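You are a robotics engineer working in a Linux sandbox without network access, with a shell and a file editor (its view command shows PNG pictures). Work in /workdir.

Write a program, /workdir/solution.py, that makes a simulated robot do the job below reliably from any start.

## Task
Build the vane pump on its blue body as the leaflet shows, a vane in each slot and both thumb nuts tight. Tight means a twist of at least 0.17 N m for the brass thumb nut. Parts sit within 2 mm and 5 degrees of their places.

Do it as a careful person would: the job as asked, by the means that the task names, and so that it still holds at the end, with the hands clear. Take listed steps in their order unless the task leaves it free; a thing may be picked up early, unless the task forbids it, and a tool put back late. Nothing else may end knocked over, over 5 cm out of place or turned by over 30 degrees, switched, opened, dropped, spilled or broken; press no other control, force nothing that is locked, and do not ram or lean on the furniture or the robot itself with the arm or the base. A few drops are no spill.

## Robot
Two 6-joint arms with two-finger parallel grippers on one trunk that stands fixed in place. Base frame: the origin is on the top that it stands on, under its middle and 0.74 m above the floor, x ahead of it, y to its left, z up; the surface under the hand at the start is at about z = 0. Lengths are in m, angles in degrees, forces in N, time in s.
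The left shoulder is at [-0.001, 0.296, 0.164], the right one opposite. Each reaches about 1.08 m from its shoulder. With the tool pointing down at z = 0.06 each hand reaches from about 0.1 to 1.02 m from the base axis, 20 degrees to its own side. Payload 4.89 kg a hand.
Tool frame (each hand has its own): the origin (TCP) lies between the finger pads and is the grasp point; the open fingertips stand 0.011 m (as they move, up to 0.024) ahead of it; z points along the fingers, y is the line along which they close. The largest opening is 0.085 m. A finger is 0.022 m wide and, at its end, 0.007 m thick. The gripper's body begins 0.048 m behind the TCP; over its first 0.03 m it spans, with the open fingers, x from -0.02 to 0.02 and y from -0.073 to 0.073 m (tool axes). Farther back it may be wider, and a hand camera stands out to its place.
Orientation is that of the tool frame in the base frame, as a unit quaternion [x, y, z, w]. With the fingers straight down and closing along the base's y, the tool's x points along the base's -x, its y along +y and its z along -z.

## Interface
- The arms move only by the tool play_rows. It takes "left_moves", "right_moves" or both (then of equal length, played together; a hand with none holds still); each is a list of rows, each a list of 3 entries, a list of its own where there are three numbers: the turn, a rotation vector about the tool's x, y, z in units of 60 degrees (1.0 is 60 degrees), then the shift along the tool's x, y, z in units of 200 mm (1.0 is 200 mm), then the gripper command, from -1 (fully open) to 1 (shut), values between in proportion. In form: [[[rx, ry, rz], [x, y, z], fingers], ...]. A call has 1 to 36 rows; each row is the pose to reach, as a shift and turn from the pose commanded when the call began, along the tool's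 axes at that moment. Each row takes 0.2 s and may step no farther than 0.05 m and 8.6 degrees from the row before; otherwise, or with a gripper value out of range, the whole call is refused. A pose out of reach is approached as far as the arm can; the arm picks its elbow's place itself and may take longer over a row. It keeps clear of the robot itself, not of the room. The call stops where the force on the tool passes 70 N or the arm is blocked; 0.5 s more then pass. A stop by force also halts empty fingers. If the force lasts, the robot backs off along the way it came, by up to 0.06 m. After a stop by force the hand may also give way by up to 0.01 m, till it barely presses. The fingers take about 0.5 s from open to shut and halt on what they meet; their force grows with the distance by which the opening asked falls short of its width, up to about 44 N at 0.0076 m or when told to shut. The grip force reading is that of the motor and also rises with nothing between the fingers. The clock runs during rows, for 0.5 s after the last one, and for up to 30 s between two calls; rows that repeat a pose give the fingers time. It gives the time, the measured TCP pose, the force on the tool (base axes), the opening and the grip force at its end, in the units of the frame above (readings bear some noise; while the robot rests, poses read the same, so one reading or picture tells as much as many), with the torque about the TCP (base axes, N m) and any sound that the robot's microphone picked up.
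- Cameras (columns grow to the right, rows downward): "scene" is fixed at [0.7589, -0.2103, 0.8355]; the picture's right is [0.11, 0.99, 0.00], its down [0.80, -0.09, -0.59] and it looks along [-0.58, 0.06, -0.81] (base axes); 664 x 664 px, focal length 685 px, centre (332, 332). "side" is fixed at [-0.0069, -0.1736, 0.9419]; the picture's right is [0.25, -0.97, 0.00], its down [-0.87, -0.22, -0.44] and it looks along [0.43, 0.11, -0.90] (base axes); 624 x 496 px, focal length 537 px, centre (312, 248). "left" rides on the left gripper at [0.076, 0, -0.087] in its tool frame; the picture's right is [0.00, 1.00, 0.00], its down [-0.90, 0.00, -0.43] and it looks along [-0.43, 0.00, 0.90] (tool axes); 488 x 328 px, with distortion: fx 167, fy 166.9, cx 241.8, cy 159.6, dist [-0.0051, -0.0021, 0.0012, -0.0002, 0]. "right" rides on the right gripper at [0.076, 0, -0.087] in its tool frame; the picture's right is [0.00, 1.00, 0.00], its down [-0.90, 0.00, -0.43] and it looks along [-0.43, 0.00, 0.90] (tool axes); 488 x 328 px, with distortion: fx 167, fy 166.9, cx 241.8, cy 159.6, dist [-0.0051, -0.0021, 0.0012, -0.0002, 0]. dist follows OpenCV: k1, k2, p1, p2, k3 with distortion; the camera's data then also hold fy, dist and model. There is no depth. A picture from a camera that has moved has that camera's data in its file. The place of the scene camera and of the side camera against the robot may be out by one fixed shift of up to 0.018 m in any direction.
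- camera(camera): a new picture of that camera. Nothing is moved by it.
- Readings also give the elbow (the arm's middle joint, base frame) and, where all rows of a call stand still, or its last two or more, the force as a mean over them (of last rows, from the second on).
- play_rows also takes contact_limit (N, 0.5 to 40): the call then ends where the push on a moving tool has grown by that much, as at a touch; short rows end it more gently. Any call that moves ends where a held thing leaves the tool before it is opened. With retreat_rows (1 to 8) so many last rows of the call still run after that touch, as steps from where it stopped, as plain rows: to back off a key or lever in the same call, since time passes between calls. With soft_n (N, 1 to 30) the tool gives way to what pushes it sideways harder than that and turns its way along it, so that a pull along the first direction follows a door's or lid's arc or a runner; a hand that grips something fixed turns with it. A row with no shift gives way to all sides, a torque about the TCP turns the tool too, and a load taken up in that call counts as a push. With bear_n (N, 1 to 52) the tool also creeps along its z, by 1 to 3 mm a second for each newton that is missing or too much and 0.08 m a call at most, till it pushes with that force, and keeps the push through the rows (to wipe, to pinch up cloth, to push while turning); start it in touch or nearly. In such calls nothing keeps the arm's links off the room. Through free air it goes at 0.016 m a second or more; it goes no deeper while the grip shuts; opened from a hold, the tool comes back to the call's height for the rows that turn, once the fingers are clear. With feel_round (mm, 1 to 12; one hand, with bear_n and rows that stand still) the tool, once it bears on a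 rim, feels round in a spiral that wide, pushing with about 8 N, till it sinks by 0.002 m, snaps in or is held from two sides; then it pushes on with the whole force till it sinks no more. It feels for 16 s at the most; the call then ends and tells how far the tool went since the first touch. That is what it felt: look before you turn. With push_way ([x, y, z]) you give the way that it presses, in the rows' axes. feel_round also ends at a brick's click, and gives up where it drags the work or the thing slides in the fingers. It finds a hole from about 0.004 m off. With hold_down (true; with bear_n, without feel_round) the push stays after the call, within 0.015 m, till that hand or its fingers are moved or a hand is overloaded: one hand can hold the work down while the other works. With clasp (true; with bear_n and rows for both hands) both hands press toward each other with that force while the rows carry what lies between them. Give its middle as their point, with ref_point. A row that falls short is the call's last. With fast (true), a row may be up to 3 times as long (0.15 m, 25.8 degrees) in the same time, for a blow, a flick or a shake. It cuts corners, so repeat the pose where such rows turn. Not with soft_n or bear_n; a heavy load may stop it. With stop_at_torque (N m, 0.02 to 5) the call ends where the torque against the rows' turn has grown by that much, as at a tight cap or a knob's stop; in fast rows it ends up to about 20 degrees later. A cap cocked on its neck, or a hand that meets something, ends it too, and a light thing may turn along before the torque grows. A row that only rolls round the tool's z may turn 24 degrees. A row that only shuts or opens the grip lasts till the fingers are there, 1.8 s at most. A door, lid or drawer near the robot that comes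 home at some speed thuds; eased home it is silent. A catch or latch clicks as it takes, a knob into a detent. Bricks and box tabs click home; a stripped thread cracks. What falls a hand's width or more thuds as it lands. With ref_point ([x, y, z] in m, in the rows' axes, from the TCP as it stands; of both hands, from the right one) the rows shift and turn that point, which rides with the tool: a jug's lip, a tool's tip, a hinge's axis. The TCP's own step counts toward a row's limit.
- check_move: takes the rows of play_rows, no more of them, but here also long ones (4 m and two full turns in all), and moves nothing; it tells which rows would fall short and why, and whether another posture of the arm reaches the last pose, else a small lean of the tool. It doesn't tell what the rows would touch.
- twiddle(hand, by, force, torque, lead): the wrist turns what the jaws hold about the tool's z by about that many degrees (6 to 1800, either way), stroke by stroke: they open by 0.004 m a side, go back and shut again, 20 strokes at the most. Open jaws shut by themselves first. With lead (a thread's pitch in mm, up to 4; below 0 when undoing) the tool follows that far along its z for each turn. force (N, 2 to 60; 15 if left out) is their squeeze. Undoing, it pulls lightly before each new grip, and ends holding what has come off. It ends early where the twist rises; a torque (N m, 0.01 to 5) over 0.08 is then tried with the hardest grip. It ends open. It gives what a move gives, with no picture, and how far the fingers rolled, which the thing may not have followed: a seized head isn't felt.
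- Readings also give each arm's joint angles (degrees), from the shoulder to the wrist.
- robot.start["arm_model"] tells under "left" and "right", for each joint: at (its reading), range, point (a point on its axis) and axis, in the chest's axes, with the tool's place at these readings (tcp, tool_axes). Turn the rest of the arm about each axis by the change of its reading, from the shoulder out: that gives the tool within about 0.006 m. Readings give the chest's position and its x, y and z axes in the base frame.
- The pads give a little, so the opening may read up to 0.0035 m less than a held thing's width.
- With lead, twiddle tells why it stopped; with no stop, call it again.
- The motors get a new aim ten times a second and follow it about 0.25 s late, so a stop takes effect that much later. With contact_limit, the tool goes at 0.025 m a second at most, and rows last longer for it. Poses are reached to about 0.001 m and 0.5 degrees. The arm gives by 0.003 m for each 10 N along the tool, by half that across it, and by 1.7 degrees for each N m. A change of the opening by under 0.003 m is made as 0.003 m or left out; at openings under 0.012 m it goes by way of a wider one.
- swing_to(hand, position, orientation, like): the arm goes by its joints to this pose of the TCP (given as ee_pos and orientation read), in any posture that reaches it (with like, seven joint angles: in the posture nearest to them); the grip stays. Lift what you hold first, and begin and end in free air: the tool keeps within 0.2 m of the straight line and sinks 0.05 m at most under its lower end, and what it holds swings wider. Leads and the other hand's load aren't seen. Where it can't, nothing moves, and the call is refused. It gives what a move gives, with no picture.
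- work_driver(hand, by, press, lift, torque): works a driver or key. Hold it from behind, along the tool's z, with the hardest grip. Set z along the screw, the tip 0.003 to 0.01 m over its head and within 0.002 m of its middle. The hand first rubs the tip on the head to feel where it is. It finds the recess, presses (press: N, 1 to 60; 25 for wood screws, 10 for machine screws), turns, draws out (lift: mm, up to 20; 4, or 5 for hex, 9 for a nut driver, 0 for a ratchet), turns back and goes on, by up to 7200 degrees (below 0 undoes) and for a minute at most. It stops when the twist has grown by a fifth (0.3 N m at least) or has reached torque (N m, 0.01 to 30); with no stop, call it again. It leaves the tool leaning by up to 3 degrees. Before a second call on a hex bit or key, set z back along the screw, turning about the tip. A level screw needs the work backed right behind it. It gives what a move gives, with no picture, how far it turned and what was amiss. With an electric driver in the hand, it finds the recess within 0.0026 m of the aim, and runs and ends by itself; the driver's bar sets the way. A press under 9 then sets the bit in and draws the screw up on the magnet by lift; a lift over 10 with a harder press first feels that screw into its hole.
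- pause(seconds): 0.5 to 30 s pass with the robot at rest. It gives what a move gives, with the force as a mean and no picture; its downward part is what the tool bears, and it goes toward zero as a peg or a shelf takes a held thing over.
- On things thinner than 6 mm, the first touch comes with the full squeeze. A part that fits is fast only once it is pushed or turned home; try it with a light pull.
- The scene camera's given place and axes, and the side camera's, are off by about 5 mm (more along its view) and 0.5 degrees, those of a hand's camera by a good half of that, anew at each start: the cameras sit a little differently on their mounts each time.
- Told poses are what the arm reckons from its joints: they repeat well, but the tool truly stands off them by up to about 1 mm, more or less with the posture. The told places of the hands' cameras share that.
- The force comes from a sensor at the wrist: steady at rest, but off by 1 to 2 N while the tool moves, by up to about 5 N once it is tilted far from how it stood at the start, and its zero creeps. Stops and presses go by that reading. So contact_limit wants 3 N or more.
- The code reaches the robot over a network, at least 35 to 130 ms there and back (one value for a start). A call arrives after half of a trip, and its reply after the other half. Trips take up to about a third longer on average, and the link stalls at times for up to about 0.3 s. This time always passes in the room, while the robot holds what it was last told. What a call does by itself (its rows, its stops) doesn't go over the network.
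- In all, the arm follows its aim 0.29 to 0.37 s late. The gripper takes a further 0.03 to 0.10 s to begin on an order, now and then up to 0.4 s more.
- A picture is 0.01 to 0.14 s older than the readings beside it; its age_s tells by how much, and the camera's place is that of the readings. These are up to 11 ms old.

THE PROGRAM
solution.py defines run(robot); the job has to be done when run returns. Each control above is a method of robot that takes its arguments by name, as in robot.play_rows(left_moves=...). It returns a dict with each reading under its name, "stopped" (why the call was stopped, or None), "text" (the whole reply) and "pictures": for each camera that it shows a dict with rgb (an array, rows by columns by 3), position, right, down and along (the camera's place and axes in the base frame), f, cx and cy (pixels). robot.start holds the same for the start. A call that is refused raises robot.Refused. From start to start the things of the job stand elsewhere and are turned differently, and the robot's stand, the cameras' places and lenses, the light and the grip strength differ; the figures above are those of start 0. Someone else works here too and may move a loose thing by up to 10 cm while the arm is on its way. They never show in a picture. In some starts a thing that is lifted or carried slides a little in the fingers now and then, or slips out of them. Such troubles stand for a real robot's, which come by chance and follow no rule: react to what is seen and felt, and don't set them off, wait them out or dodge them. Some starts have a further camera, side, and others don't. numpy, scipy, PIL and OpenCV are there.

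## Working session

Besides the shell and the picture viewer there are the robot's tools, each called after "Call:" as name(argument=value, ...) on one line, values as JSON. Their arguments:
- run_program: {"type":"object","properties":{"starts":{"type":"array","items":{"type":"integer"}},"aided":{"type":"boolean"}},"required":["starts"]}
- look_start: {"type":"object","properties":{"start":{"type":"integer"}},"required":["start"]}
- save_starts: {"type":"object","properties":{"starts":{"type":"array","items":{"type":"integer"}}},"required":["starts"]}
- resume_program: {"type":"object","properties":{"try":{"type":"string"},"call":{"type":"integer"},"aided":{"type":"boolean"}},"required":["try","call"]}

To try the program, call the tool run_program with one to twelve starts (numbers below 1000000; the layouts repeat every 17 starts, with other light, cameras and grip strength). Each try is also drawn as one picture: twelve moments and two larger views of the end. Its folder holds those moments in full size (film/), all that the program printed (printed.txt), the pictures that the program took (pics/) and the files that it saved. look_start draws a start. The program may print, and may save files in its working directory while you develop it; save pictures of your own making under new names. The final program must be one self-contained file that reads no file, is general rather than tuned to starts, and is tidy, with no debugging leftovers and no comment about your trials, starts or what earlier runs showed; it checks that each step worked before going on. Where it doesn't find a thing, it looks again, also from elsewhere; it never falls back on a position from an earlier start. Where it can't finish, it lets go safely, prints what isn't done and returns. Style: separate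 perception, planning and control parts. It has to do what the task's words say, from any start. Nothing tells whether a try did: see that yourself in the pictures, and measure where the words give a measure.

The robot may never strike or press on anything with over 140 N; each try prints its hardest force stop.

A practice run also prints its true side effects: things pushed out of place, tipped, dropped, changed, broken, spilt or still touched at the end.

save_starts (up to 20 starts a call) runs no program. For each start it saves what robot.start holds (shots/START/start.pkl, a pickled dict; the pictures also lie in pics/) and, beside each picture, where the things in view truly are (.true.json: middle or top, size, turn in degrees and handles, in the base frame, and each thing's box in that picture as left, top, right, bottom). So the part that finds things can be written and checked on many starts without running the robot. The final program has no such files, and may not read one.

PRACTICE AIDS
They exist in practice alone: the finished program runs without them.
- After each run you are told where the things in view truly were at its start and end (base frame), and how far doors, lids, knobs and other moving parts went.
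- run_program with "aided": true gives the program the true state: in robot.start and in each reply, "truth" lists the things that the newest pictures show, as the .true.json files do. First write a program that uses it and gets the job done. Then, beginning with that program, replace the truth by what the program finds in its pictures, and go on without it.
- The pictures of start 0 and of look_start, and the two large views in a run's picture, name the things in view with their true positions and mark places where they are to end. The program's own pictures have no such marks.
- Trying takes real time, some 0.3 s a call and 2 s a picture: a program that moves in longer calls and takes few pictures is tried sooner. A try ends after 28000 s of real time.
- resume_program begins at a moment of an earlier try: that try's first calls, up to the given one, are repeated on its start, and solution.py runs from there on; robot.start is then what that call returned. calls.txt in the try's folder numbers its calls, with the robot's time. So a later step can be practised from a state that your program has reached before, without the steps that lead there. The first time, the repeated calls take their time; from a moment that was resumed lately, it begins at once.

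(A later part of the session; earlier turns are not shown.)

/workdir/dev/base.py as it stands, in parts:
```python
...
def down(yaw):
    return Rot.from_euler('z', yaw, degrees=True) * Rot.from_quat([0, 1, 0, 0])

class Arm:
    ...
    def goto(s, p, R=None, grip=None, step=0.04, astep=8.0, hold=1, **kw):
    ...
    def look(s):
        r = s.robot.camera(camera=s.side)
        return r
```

View /tmp/a.png

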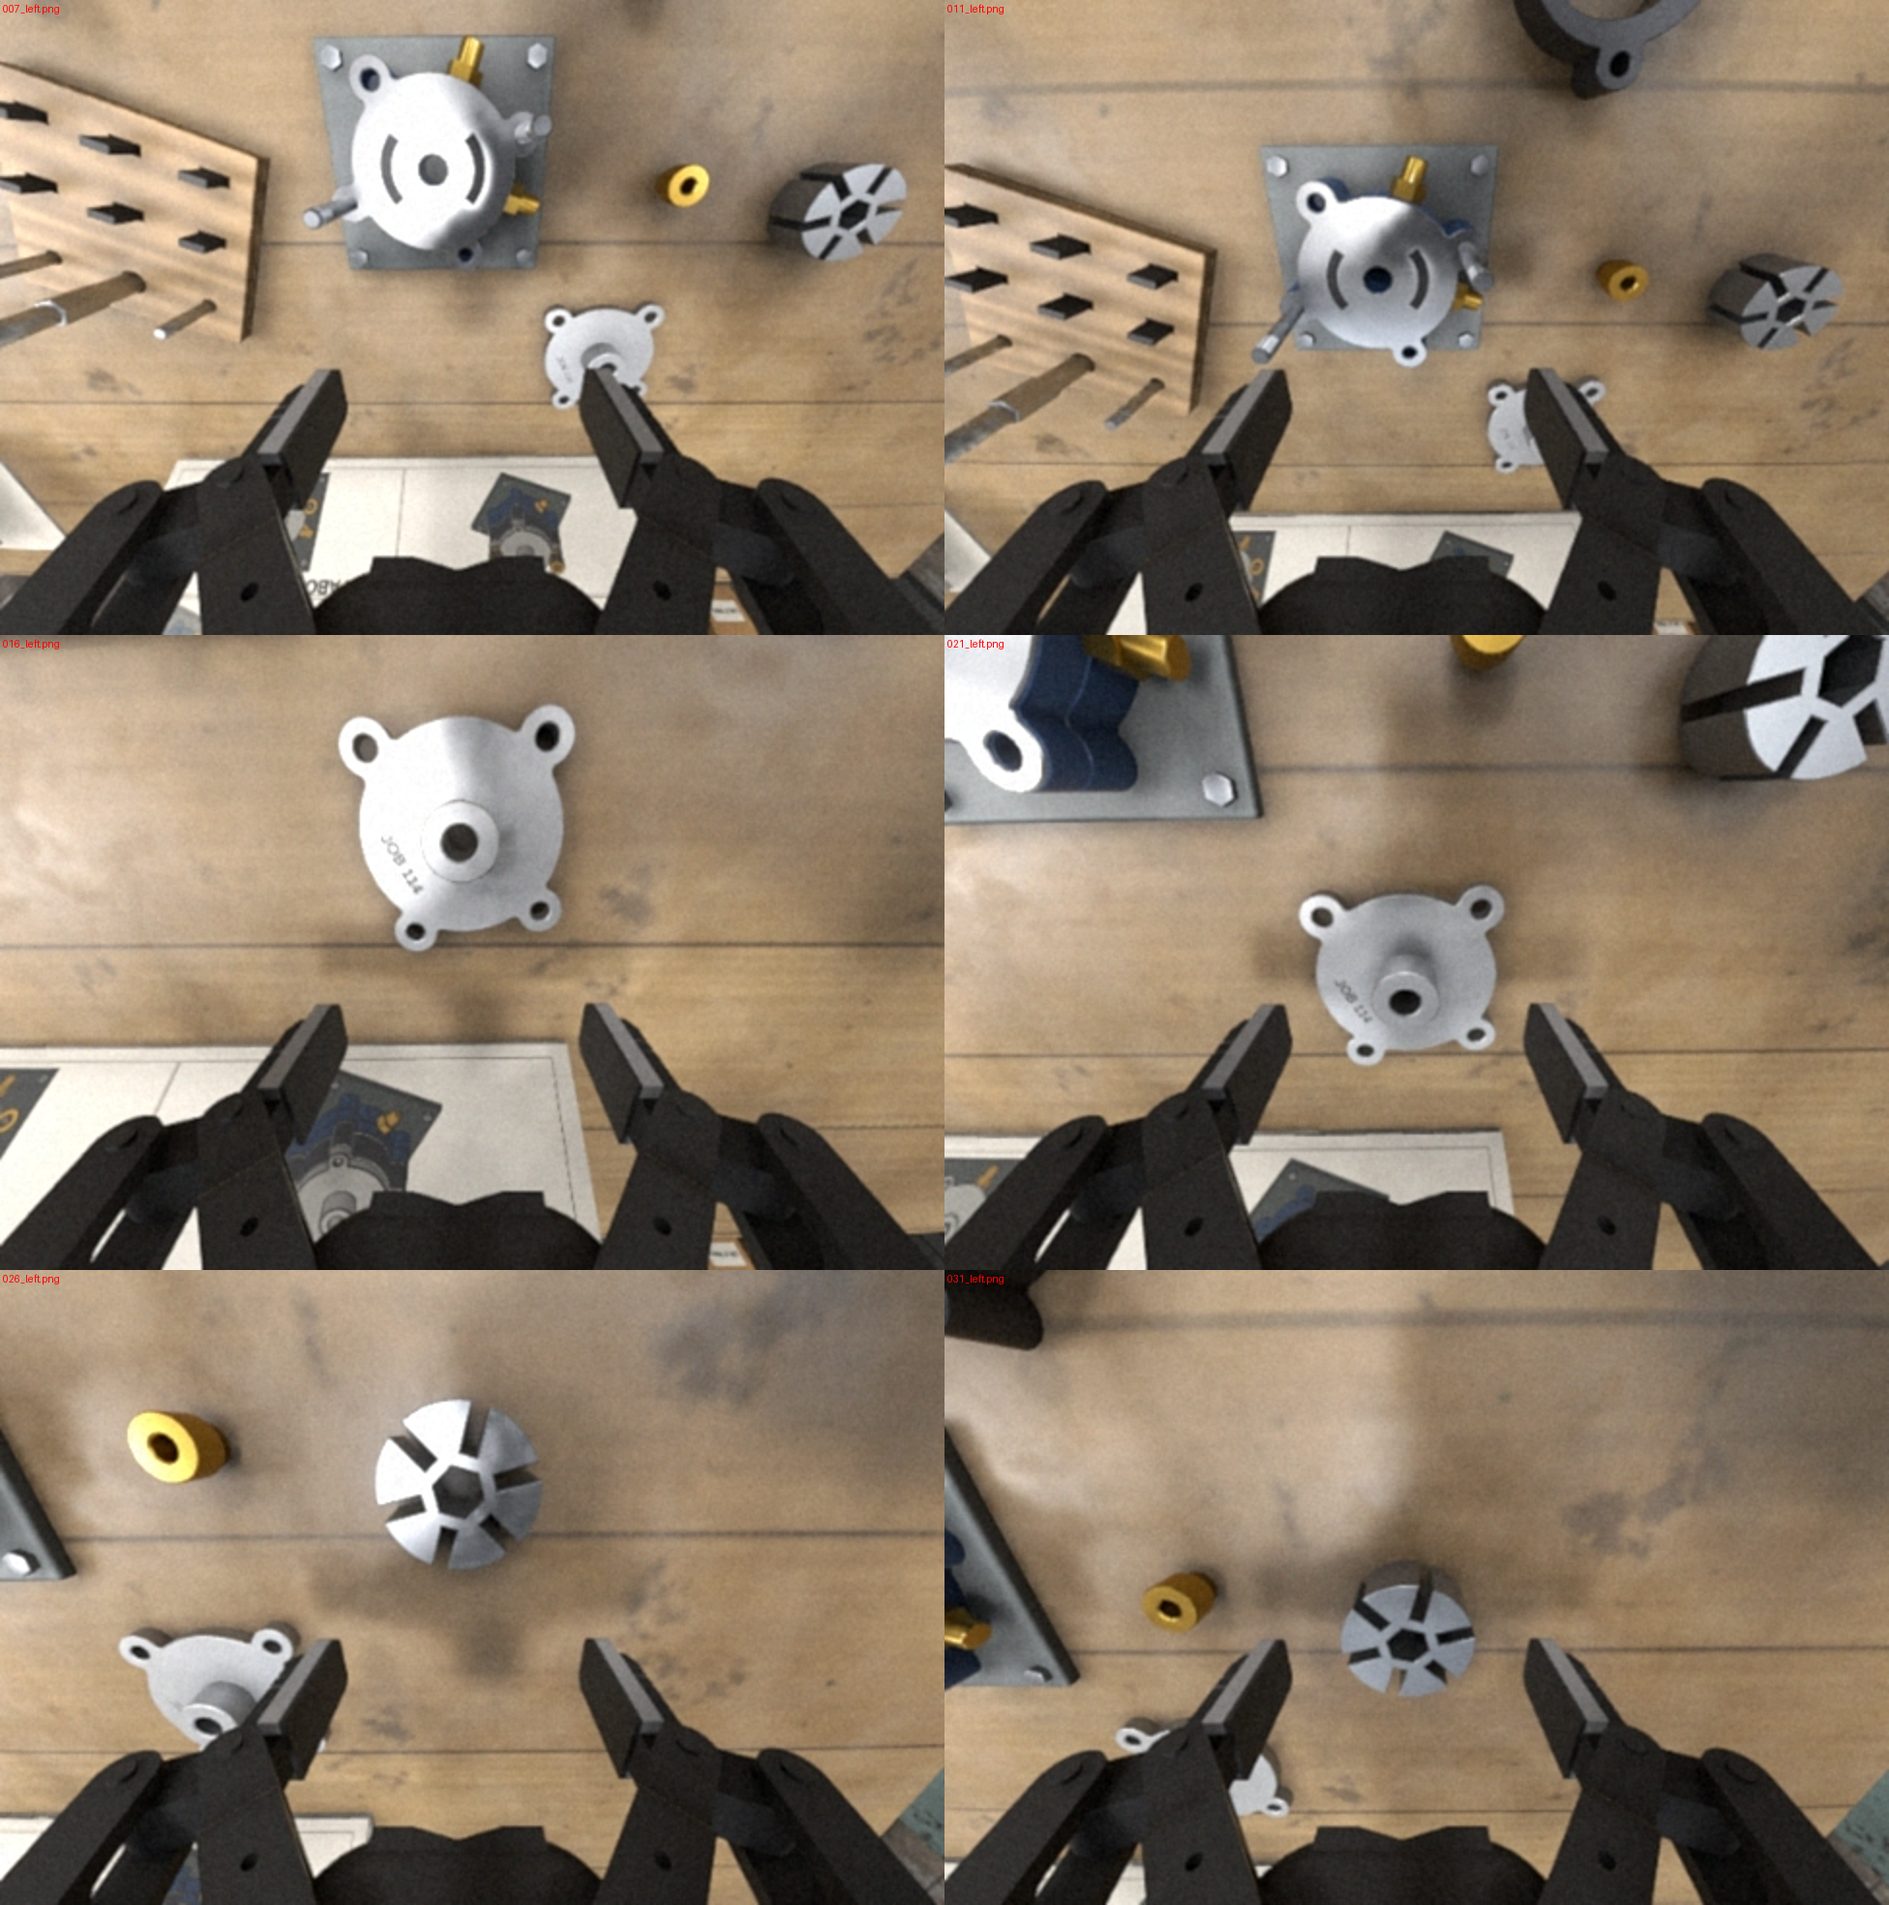

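View /tmp/b.png

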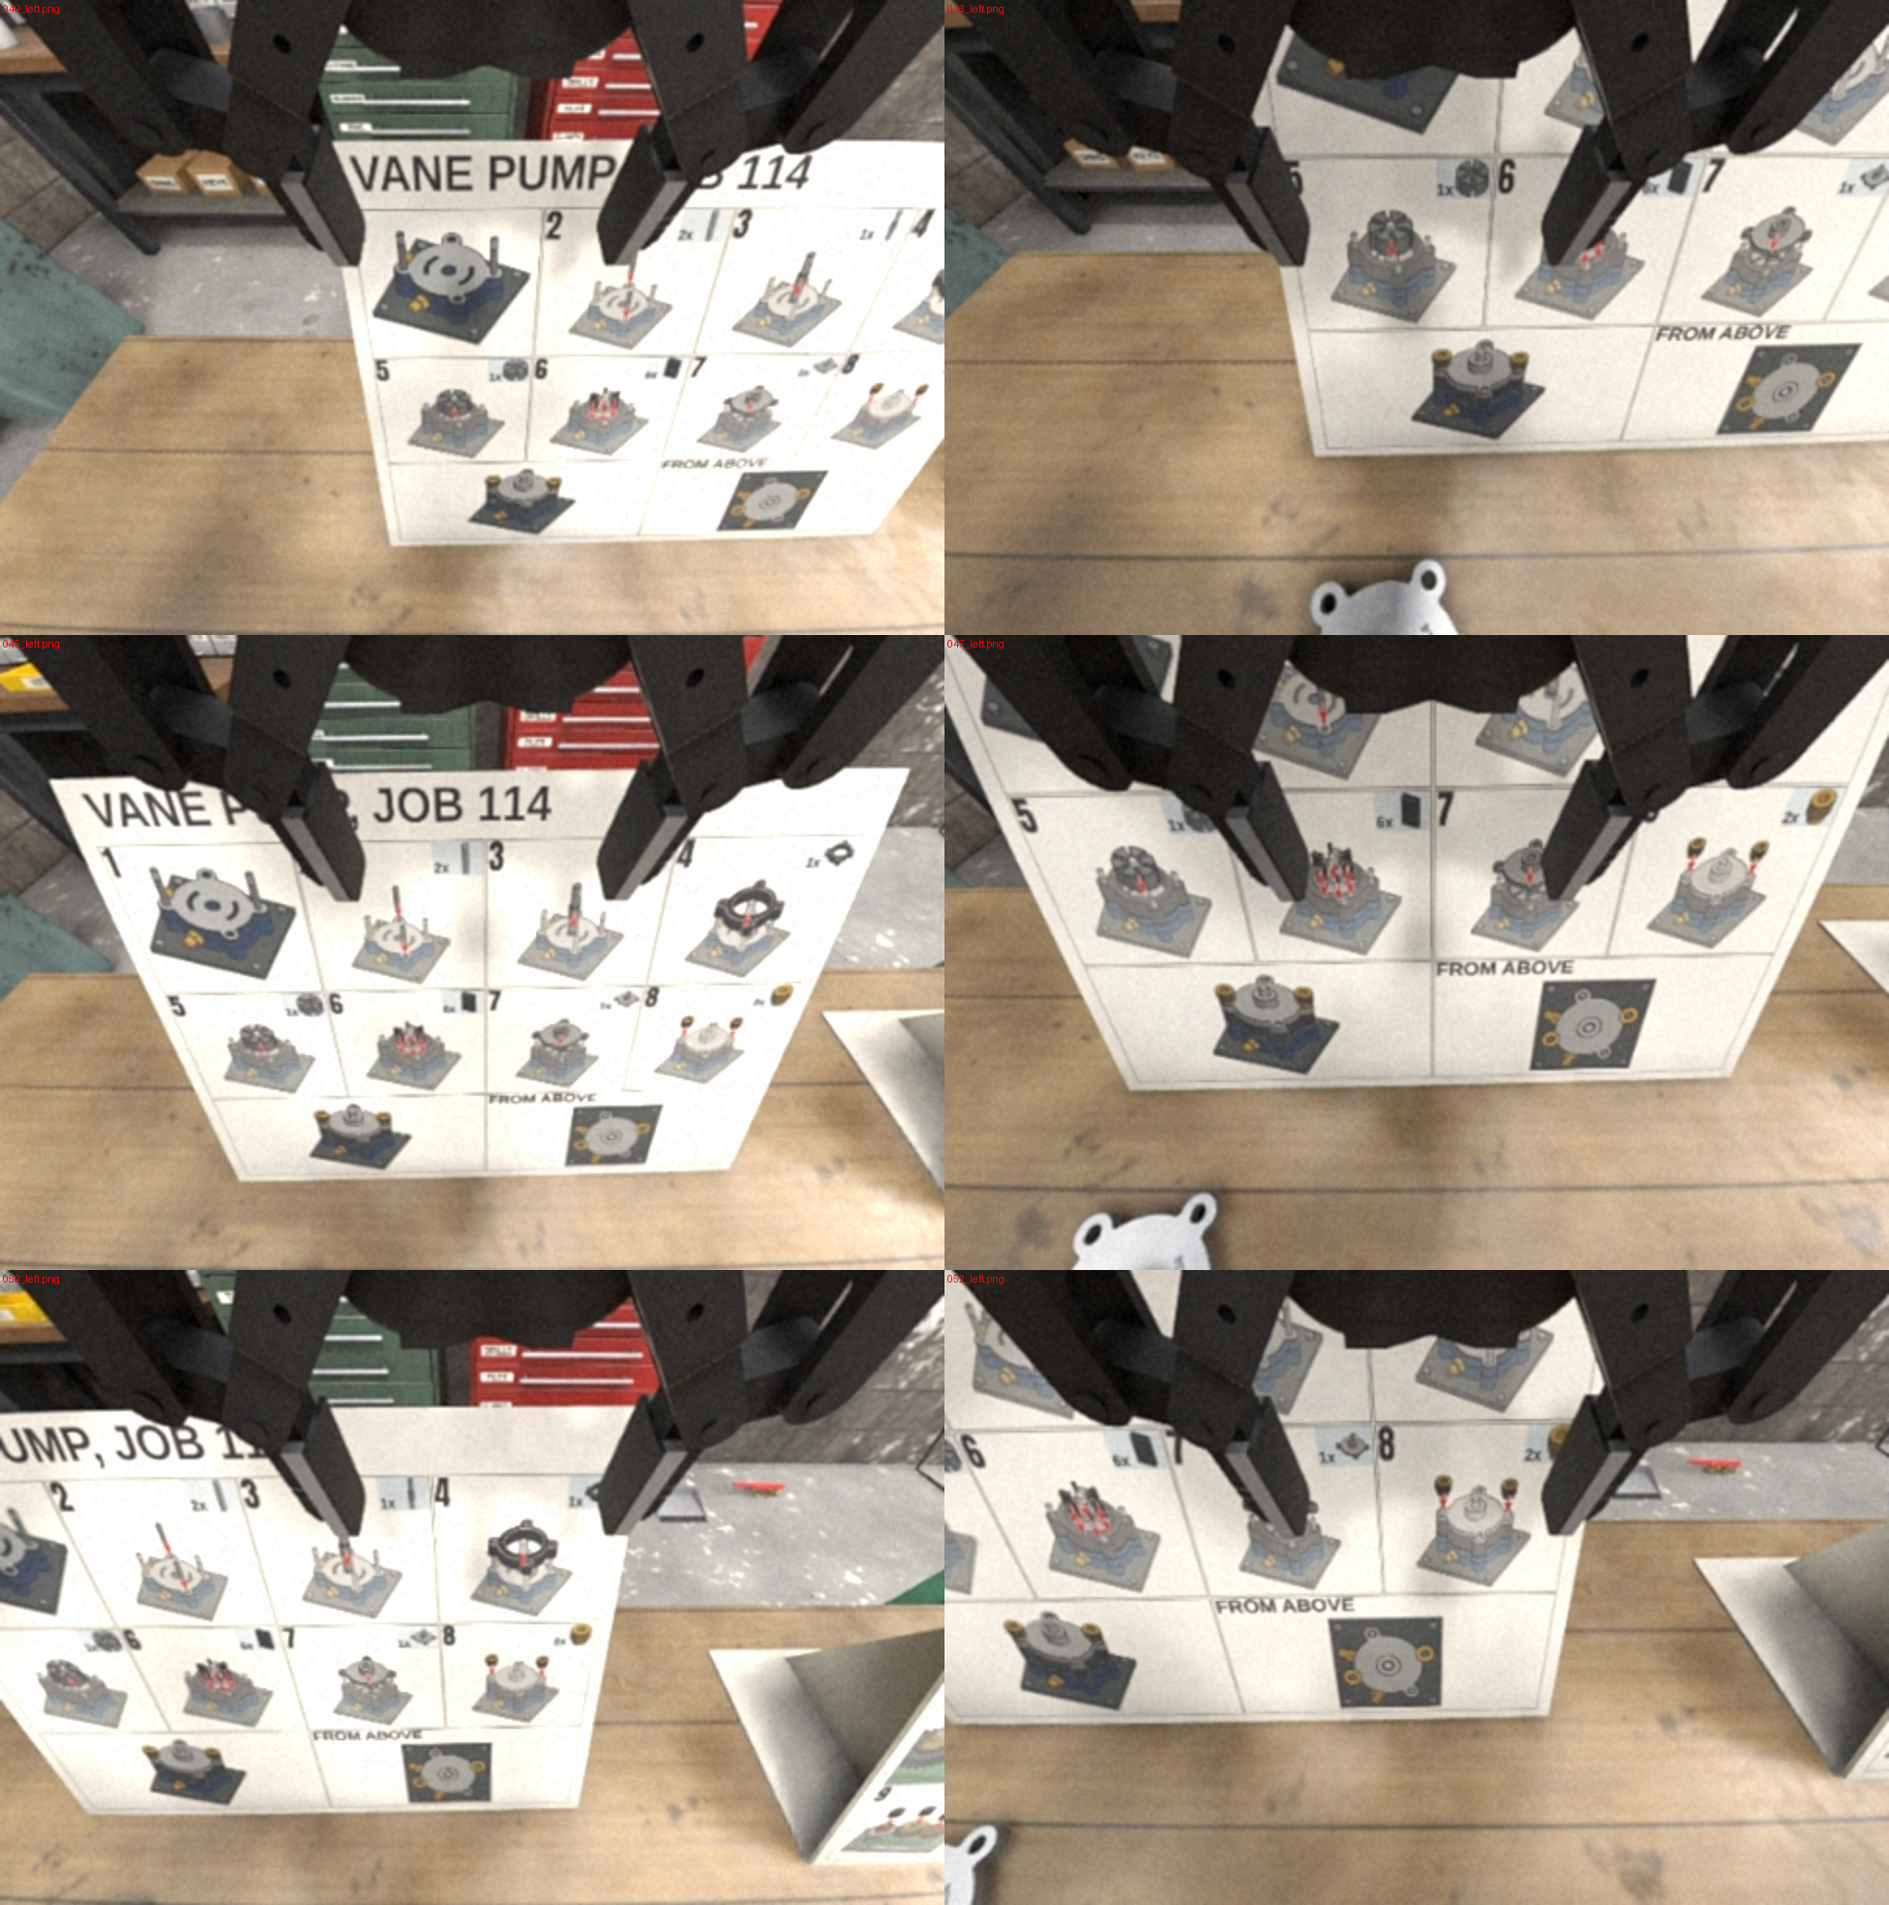

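```bash
cd /workdir; cat > dev/e2.py <<'E'
def run(robot):
    st = {'r': robot.start}
    L = Arm(robot, 'left', st); Rr = Arm(robot, 'right', st)
    data = []
    def snap(A, tag):
        r = A.look()
        data.append(dict(tag=tag, side=A.side, pic=r['pictures'][A.side], read={k: v for k, v in st['r'].items() if k not in ('pictures', 'truth')}))
    def view(A, tag, c, yaw, z, back, tilt=0, safe=None):
        R = down(yaw) * Rot.from_euler('y', tilt, degrees=True)
        p = np.r_[c[0] + back * np.cos(np.radians(yaw)), c[1] + back * np.sin(np.radians(yaw)), z]
        if safe: 
            q = A.pos; A.goto([q[0], q[1], safe]); A.goto([p[0], p[1], safe], R)
        r = A.goto(p, R, hold=2)
        print(tag, yaw, np.round(p - A.pos, 4), r['stopped'])
        snap(A, tag)
    body = [0.2915, -0.0485]
    L.goto([0.36, 0.03, 0.3], down(0))
    for yaw in (0, 60, 120, 60, 0, -60, -120, -175):
        view(L, 'body', body, yaw, 0.125, 0.0)
        view(L, 'body', body, yaw, 0.125, 0.06)
    view(L, 'body', body, -90, 0.2, 0.03)
    view(L, 'body', body, 0, 0.2, 0.03)
    view(L, 'body', body, 0, 0.07, -0.08, safe=0.14)
    view(L, 'body', body, -90, 0.06, -0.085, safe=0.14)
    for name, c in (('cover', [0.419, 0.072]), ('rotor', [0.313, 0.189]), ('nut', [0.299, 0.094]), ('ring', [0.153, 0.052])):
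        first = True
        for yaw, back in ((0, 0.0), (0, 0.06), (-60, 0.05), (-120, 0.05), (-120, 0.0), (-30, -0.03), (60, 0.05)):
            if name == 'ring' and yaw > -50: 
                yaw, back = yaw - 90 if yaw < 50 else -170, back
            view(L, name, c, yaw, 0.05, back, safe=0.13)
    q = L.pos; L.goto([q[0], q[1], 0.2]); L.goto([0.35, 0.3, 0.3], down(0))
    Rr.goto([0.35, -0.25, 0.3], down(0))
    for yaw in (0, -60, -110, 0, 70, 160):
        view(Rr, 'holder', [0.32, -0.234], yaw, 0.125, 0.03)
    view(Rr, 'holder', [0.294, -0.225], -21, 0.05, -0.02, safe=0.14)
    view(Rr, 'holder', [0.357, -0.248], 69, 0.07, -0.09, safe=0.14)
    view(Rr, 'holder', [0.357, -0.248], 159, 0.06, -0.05, safe=0.14)
    q = Rr.pos; Rr.goto([q[0], q[1], 0.2]); Rr.goto([0.3, -0.1, 0.2], down(90))
    for yaw in (120, 60, 0, -60, -120):
        view(Rr, 'body', body, yaw, 0.125, 0.0)
        view(Rr, 'body', body, yaw, 0.125, 0.06)
    pickle.dump(data, open('data.pkl', 'wb'))
E
cat dev/base.py dev/e2.py > solution.py
```

```text
(no output)
```

Call:
run_program(starts=[0])

```text
start 0: the program ran to its end; ended at 286 s after 206 calls; force stops 0; side effects: none; picture: runs/003_start0/film.png
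truly, at the start (base frame, m): pump dowel middle [0.374, -0.204, 0.029], turned 159.0 degrees; pump dowel middle [0.34, -0.293, 0.029], turned 159.0 degrees; hex drive shaft middle [0.357, -0.248, 0.053], turned -111.0 degrees; slotted rotor middle [0.313, 0.189, 0.013], turned 164.0 degrees; carbon vane middle [0.294, -0.173, 0.018], turned -111.0 degrees; carbon vane middle [0.277, -0.218, 0.018], turned -111.0 degrees; carbon vane middle [0.26, -0.263, 0.018], turned -111.0 degrees; carbon vane middle [0.329, -0.187, 0.018], turned -111.0 degrees; carbon vane middle [0.312, -0.231, 0.018], turned -111.0 degrees; carbon vane middle [0.295, -0.276, 0.018], turned -111.0 degrees; black cam ring middle [0.153, 0.052, 0.013], turned 166.0 degrees; pump cover middle [0.419, 0.072, 0.013], turned 28.0 degrees; brass thumb nut middle [0.299, 0.094, 0.011], turned -134.0 degrees; brass thumb nut middle [0.256, -0.362, 0.011], turned -28.0 degrees; vane pump leaflet middle [0.628, -0.084, 0.133], turned -89.0 degrees; bright steel gear middle [0.35, -0.44, 0.006], turned -91.0 degrees
truly, at the end (base frame, m): pump dowel middle [0.374, -0.204, 0.029], turned 159.0 degrees; pump dowel middle [0.34, -0.293, 0.029], turned 159.0 degrees; hex drive shaft middle [0.357, -0.248, 0.053], turned -111.0 degrees; slotted rotor middle [0.313, 0.189, 0.013], turned 164.0 degrees; carbon vane middle [0.294, -0.173, 0.018], turned -111.0 degrees; carbon vane middle [0.277, -0.218, 0.018], turned -111.0 degrees; carbon vane middle [0.26, -0.263, 0.018], turned -111.0 degrees; carbon vane middle [0.329, -0.187, 0.018], turned -111.0 degrees; carbon vane middle [0.312, -0.231, 0.018], turned -111.0 degrees; carbon vane middle [0.295, -0.276, 0.018], turned -111.0 degrees; black cam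 ring middle [0.153, 0.052, 0.013], turned 166.0 degrees; pump cover middle [0.419, 0.072, 0.013], turned 28.0 degrees; brass thumb nut middle [0.299, 0.094, 0.011], turned -134.0 degrees; brass thumb nut middle [0.256, -0.362, 0.011], turned -28.0 degrees; vane holder middle [0.32, -0.234, 0.007], turned -111.0 degrees; yellow brass gear middle [0.255, -0.44, 0.006], turned -93.0 degrees
02 -0.0002] None
body 120 [0.     0.0004 0.0001] None
body 120 [-0.0004  0.0004  0.    ] None
body 60 [ 0.0003 -0.0005 -0.0003] None
body 60 [0.0004 0.0004 0.0001] None
body 0 [-0.0006 -0.0003 -0.0004] None
body 0 [0.0002 0.0003 0.0004] None
body -60 [-0.0007 -0.0003  0.0002] None
body -60 [ 0.0006 -0.0004  0.    ] None
body -120 [-0.0001  0.0005 -0.0006] None
body -120 [0.0008 0.     0.0003] None
body -175 [0.     0.0002 0.0001] None
body -175 [-0.0002 -0.0002 -0.0006] None
body -90 [-0.0002 -0.0005  0.0001] None
body 0 [0.0006 0.0001 0.0003] None
body 0 [-0.      0.0008 -0.0002] None
body -90 [ 0.0004 -0.0007 -0.0001] None
cover 0 [-0.0005 -0.0003 -0.0001] None
cover 0 [-0.0002 -0.0005 -0.0002] None
cover -60 [ 0.0003 -0.0001  0.0003] None
cover -120 [ 0.0005 -0.0003  0.    ] None
cover -120 [ 0.0005 -0.0005  0.0005] None
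cover -30 [-0.0003  0.0001 -0.0002] None
cover 60 [ 0.0007 -0.0003  0.0001] None
rotor 0 [ 0.0006  0.0002 -0.0001] None
rotor 0 [ 0.0003 -0.0002 -0.0001] None
rotor -60 [-0.0004  0.0002  0.0005] None
rotor -120 [ 0.0003 -0.0005 -0.0003] None
rotor -120 [ 0.0001  0.0001 -0.0006] None
rotor -30 [ 0.0006 -0.0002  0.0002] None
rotor 60 [ 0.0005  0.0001 -0.0005] None
nut 0 [-0.0008 -0.0009  0.0001] None
nut 0 [0.0005 0.0002 0.    ] None
nut -60 [ 0.     -0.0006  0.0003] None
nut -120 [0.0004 0.0003 0.0001] None
nut -120 [ 0.0007 -0.0005 -0.0002] None
nut -30 [ 0.0004 -0.0001  0.0003] None
nut 60 [-0.0003  0.      0.0002] None
ring -90 [ 0.0006 -0.0004 -0.001 ] None
ring -90 [-0.0005 -0.0005 -0.0005] None
ring -60 [0.0003 0.0002 0.0003] None
ring -120 [ 0.0005  0.0007 -0.0006] None
ring -120 [-0.0001 -0.0003 -0.0004] None
ring -120 [-0.0004 -0.0005 -0.0005] None
ring -170 [-0.0002 -0.0004 -0.0003] None
holder 0 [ 0.0002  0.0005 -0.0005] None
holder -60 [-0.0004 -0.0003 -0.0002] None
holder -110 [-0.0004 -0.0004  0.0002] None
holder 0 [ 0.0006 -0.0002  0.0003] None
holder 70 [0.0002 0.0004 0.    ] None
holder 160 [-0.0007  0.0002  0.0003] None
holder -21 [-0.0135  0.0031 -0.09  ] None
holder 69 [-0.0003 -0.0005 -0.0004] None
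holder 159 [-0.0005 -0.0002  0.0001] None
body 120 [0.0001 0.0003 0.0004] None
body 120 [-0.0005 -0.      0.0002] None
body 60 [ 0.0005 -0.0005 -0.0004] None
body 60 [-0.0005  0.0001  0.0004] None
body 0 [0.0002 0.     0.0001] None
body 0 [-0.0004  0.0006 -0.0003] None
body -60 [0.0002 0.     0.    ] None
body -60 [0.0006 0.0001 0.0001] None
body -120 [-0.0002 -0.0002  0.0002] None
body -120 [-0.0005 -0.0001  0.0002] None
```

```bash
cd /workdir; ls runs/003_start0; cat > dev/dm.py <<'E'
import pickle,sys,numpy as np
from PIL import Image, ImageDraw
def montage(ims,out,cols,scale=1,labels=None):
    ims=[Image.fromarray(i).resize((int(i.shape[1]*scale),int(i.shape[0]*scale)),Image.BICUBIC) for i in ims]
    w=max(i.width for i in ims);h=max(i.height for i in ims)
    W=Image.new('RGB',(w*cols,h*((len(ims)+cols-1)//cols)))
    for j,im in enumerate(ims):
        if labels is not None: ImageDraw.Draw(im).text((3,3),str(labels[j]),fill=(255,0,0))
        W.paste(im,((j%cols)*w,(j//cols)*h))
    W.save(out)
E
python3 - <<'E'
import sys; sys.path.insert(0,'dev')
from dm import *
D=pickle.load(open('runs/003_start0/data.pkl','rb'))
print([(i,d['tag']) for i,d in enumerate(D)])
idx=[0,1,2,3,10,11,14,15,18,19]+list(range(48,57))
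montage([D[i]['pic']['rgb'] for i in idx],'/tmp/a.png',4,1,idx)
idx=[18,19,55,56]
montage([D[i]['pic']['rgb'] for i in idx],'/tmp/b.png',2,2,idx)
E
```

```text
calls.txt
data.pkl
film
film.png
pics
printed.txt
solution.py
[(0, 'body'), (1, 'body'), (2, 'body'), (3, 'body'), (4, 'body'), (5, 'body'), (6, 'body'), (7, 'body'), (8, 'body'), (9, 'body'), (10, 'body'), (11, 'body'), (12, 'body'), (13, 'body'), (14, 'body'), (15, 'body'), (16, 'body'), (17, 'body'), (18, 'body'), (19, 'body'), (20, 'cover'), (21, 'cover'), (22, 'cover'), (23, 'cover'), (24, 'cover'), (25, 'cover'), (26, 'cover'), (27, 'rotor'), (28, 'rotor'), (29, 'rotor'), (30, 'rotor'), (31, 'rotor'), (32, 'rotor'), (33, 'rotor'), (34, 'nut'), (35, 'nut'), (36, 'nut'), (37, 'nut'), (38, 'nut'), (39, 'nut'), (40, 'nut'), (41, 'ring'), (42, 'ring'), (43, 'ring'), (44, 'ring'), (45, 'ring'), (46, 'ring'), (47, 'ring'), (48, 'holder'), (49, 'holder'), (50, 'holder'), (51, 'holder'), (52, 'holder'), (53, 'holder'), (54, 'holder'), (55, 'holder'), (56, 'holder'), (57, 'body'), (58, 'body'), (59, 'body'), (60, 'body'), (61, 'body'), (62, 'body'), (63, 'body'), (64, 'body'), (65, 'body'), (66, 'body')]
```

View /tmp/a.png

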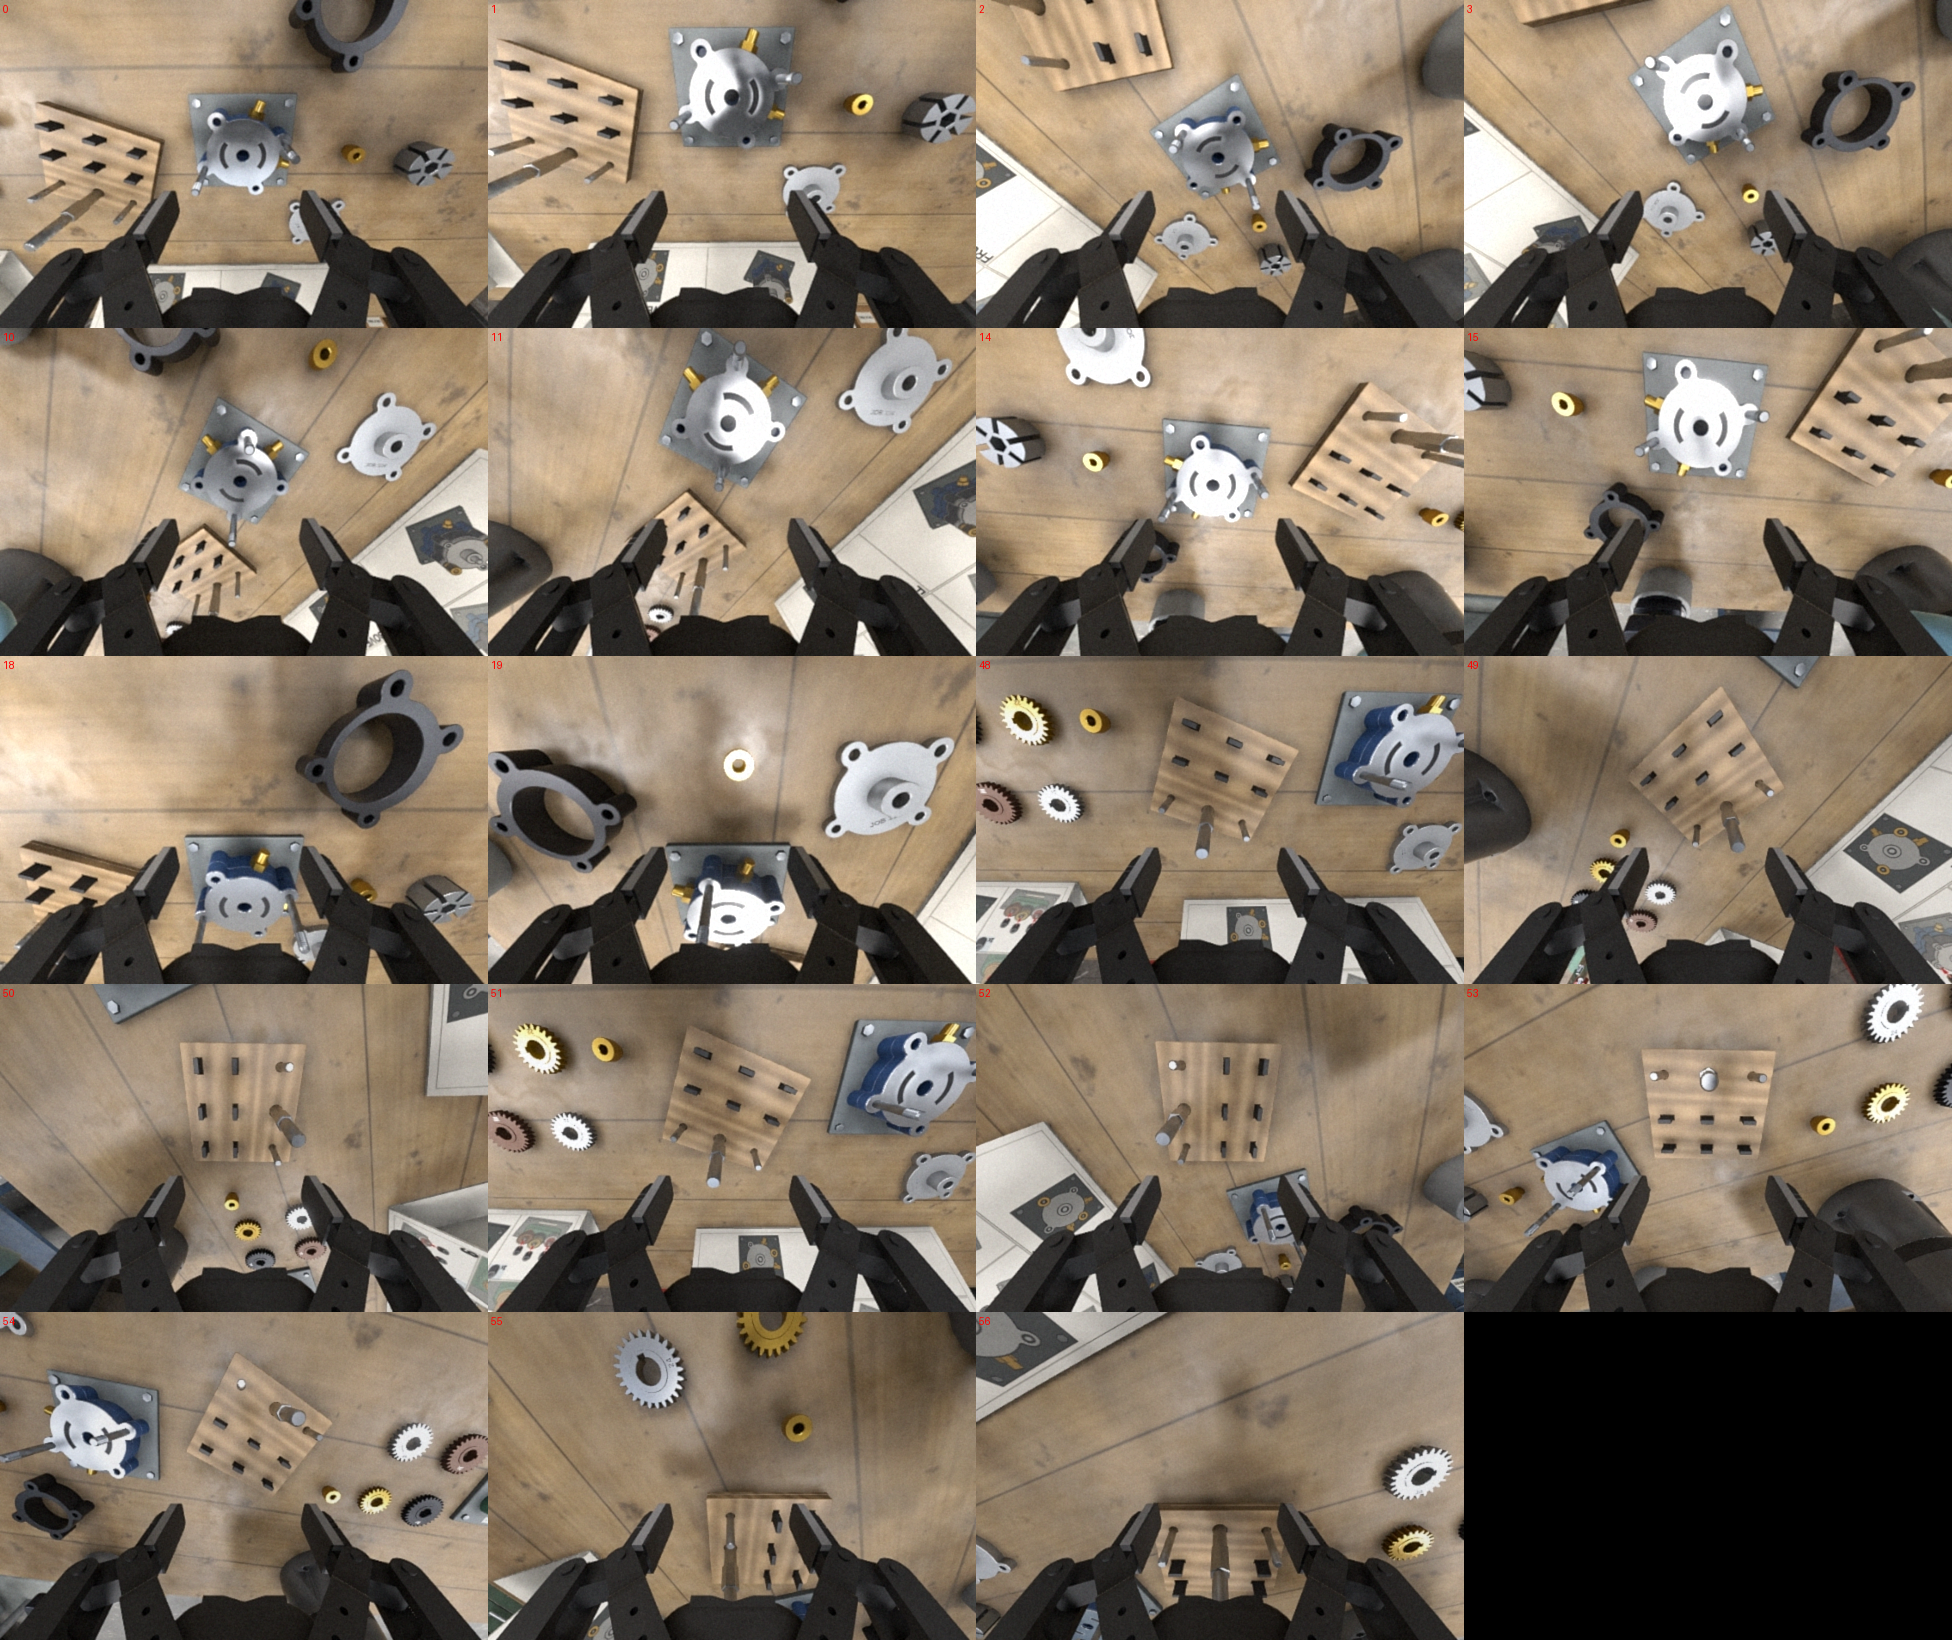

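View /tmp/b.png

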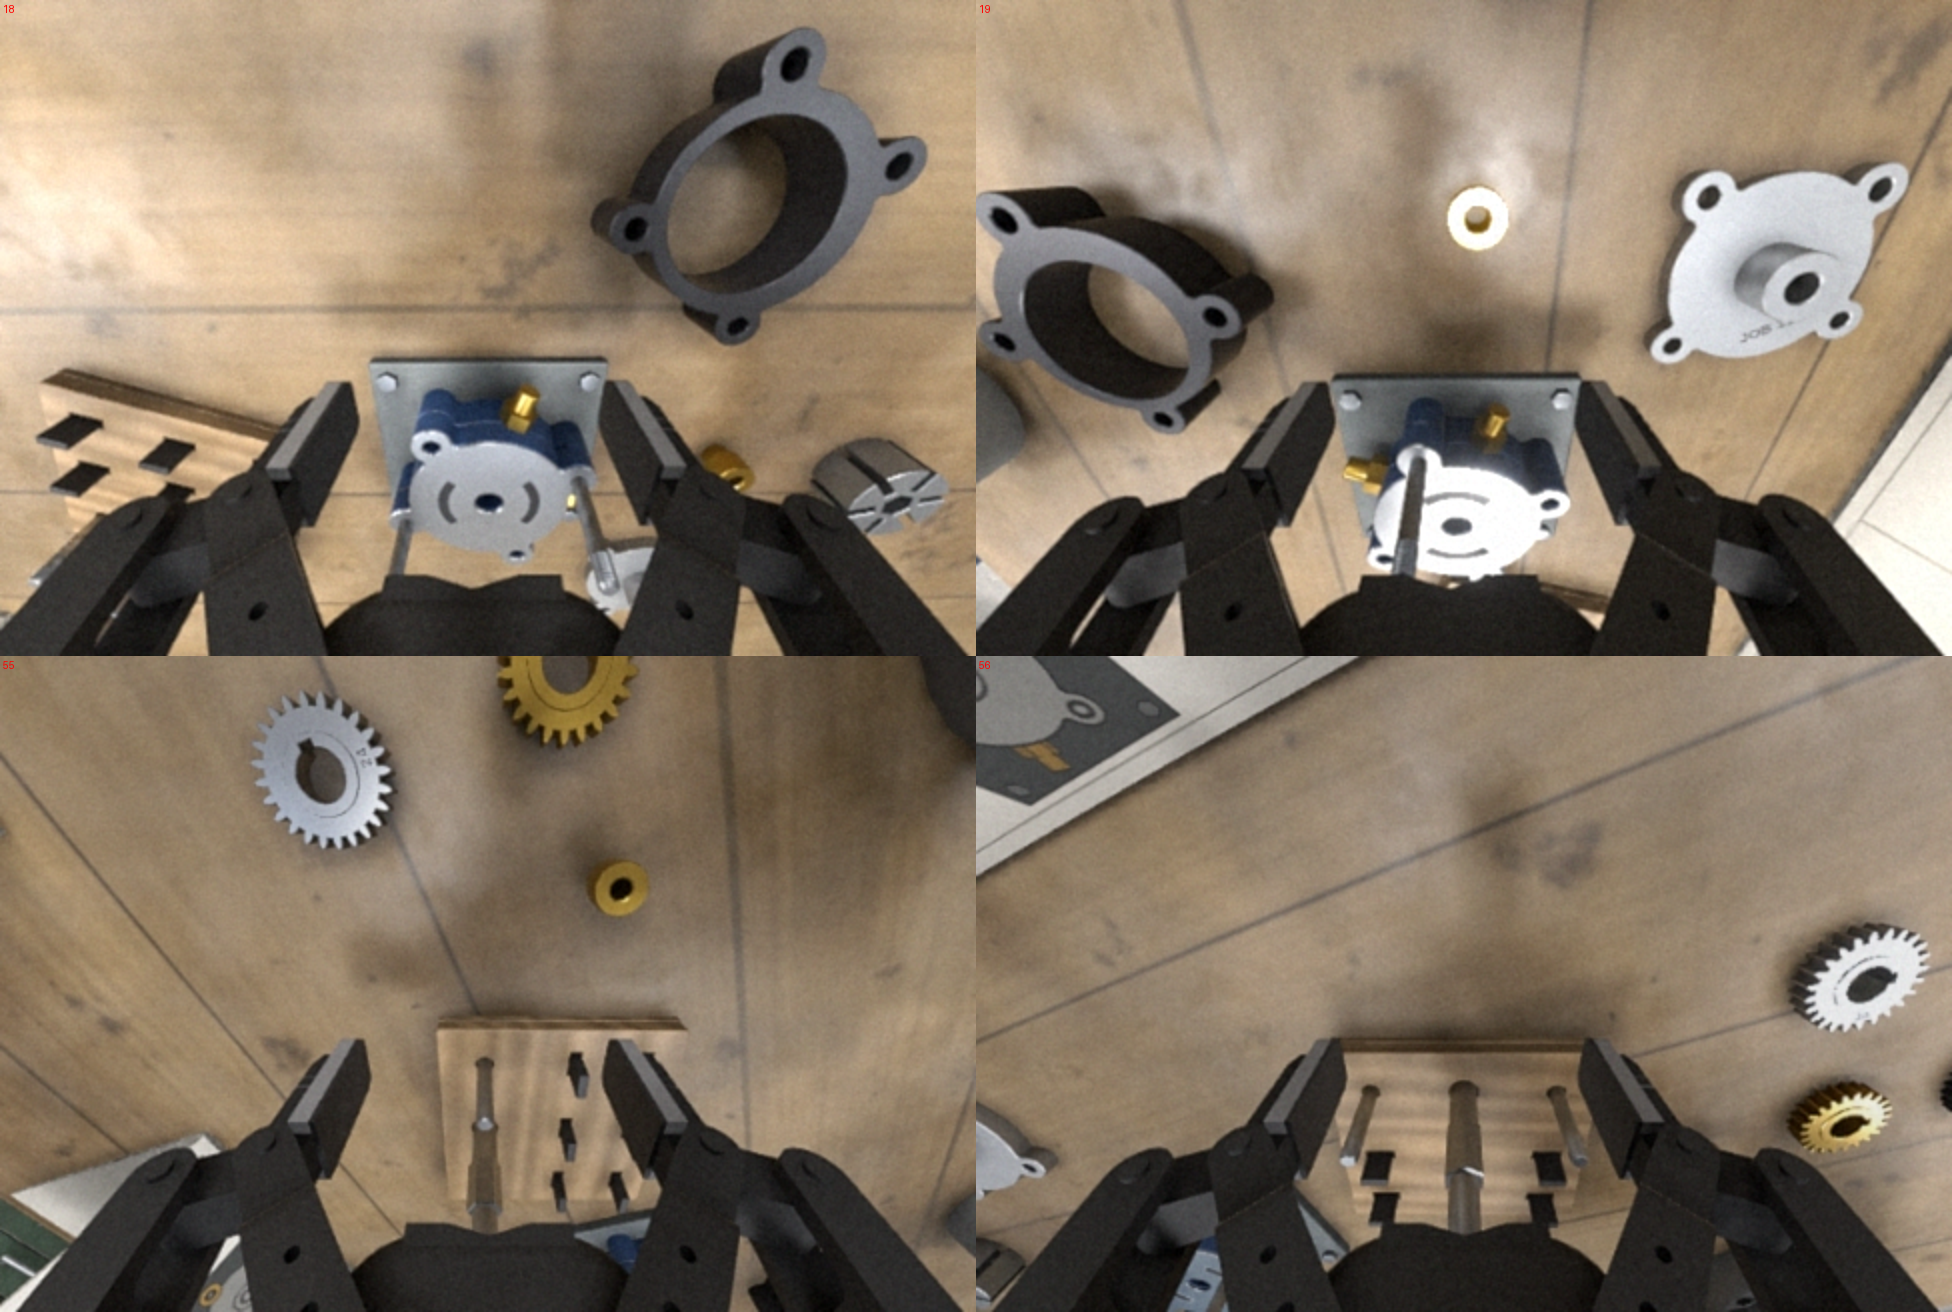

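```bash
cd /workdir; cat > dev/cam.py <<'E'
import numpy as np, cv2, pickle
from scipy.spatial.transform import Rotation as Rot
class Cam:
    def __init__(s, pic):
        s.pic=pic; s.rgb=pic['rgb']
        R=np.c_[pic['right'],pic['down'],pic['along']]
        u,_,vt=np.linalg.svd(R); s.R0=u@vt; s.t0=np.array(pic['position'],float)
        s.f=pic['f']; s.fy=pic.get('fy',pic['f']); s.cx=pic['cx']; s.cy=pic['cy']; s.dist=np.array(pic.get('dist',np.zeros(5)),float)
        s.set(np.zeros(6))
    def set(s,c):
        s.R=s.R0@Rot.from_rotvec(c[3:6]).as_matrix(); s.t=s.t0+s.R0@c[:3]
        s.k=c[6:9] if len(c)>6 else np.zeros(3)
    def project(s,P):
        q=(P-s.t)@s.R
        x=q[...,0]/q[...,2]; y=q[...,1]/q[...,2]
        k1,k2,p1,p2,k3=s.dist; r2=x*x+y*y
        g=1+r2*(k1+r2*(k2+r2*k3))
        xd=x*g+2*p1*x*y+p2*(r2+2*x*x); yd=y*g+p1*(r2+2*y*y)+2*p2*x*y
        return np.stack([(s.f+s.k[0])*xd+s.cx+s.k[1],(s.fy+s.k[0])*yd+s.cy+s.k[2]],-1)
    def rect(s,c,z,half,res,yaw=0):
        n=int(2*half/res); a=(np.arange(n)-n/2+.5)*res
        X,Y=np.meshgrid(a,-a); co,si=np.cos(np.radians(yaw)),np.sin(np.radians(yaw))
        P=np.stack([c[0]+co*X-si*Y,c[1]+si*X+co*Y,np.full_like(X,z)],-1)
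        uv=s.project(P).astype(np.float32)
        return cv2.remap(s.rgb,uv[...,0],uv[...,1],cv2.INTER_CUBIC)
def grid(im,half,res,step=0.01):
    im=im.copy(); n=im.shape[0]
    for k in np.arange(-int(half/step),int(half/step)+1):
        p=int(round(n/2+k*step/res-.5))
        if 0<=p<n:
            col=(255,0,0) if k==0 else (0,255,0)
            im[p,::4]=col; im[::4,p]=col
    return im
E
python3 - <<'E'
import sys; sys.path.insert(0,'dev')
from dm import *; from cam import *
D=pickle.load(open('runs/003_start0/data.pkl','rb'))
ims=[]
for i,c,z,yaw in [(15,(0.2915,-0.0485),0.04,0),(14,(0.2915,-0.0485),0.04,0),(5,(0.2915,-0.0485),0.04,0),(21,(0.419,0.072),0.008,28),(44,(0.153,0.052),0.026,166),(28,(0.313,0.189),0.026,164)]:
    ims.append(grid(Cam(D[i]['pic']).rect(c,z,0.065,0.0002,yaw),0.065,0.0002))
montage(ims,'/tmp/a.png',3)
E
```

```text
(no output)
```

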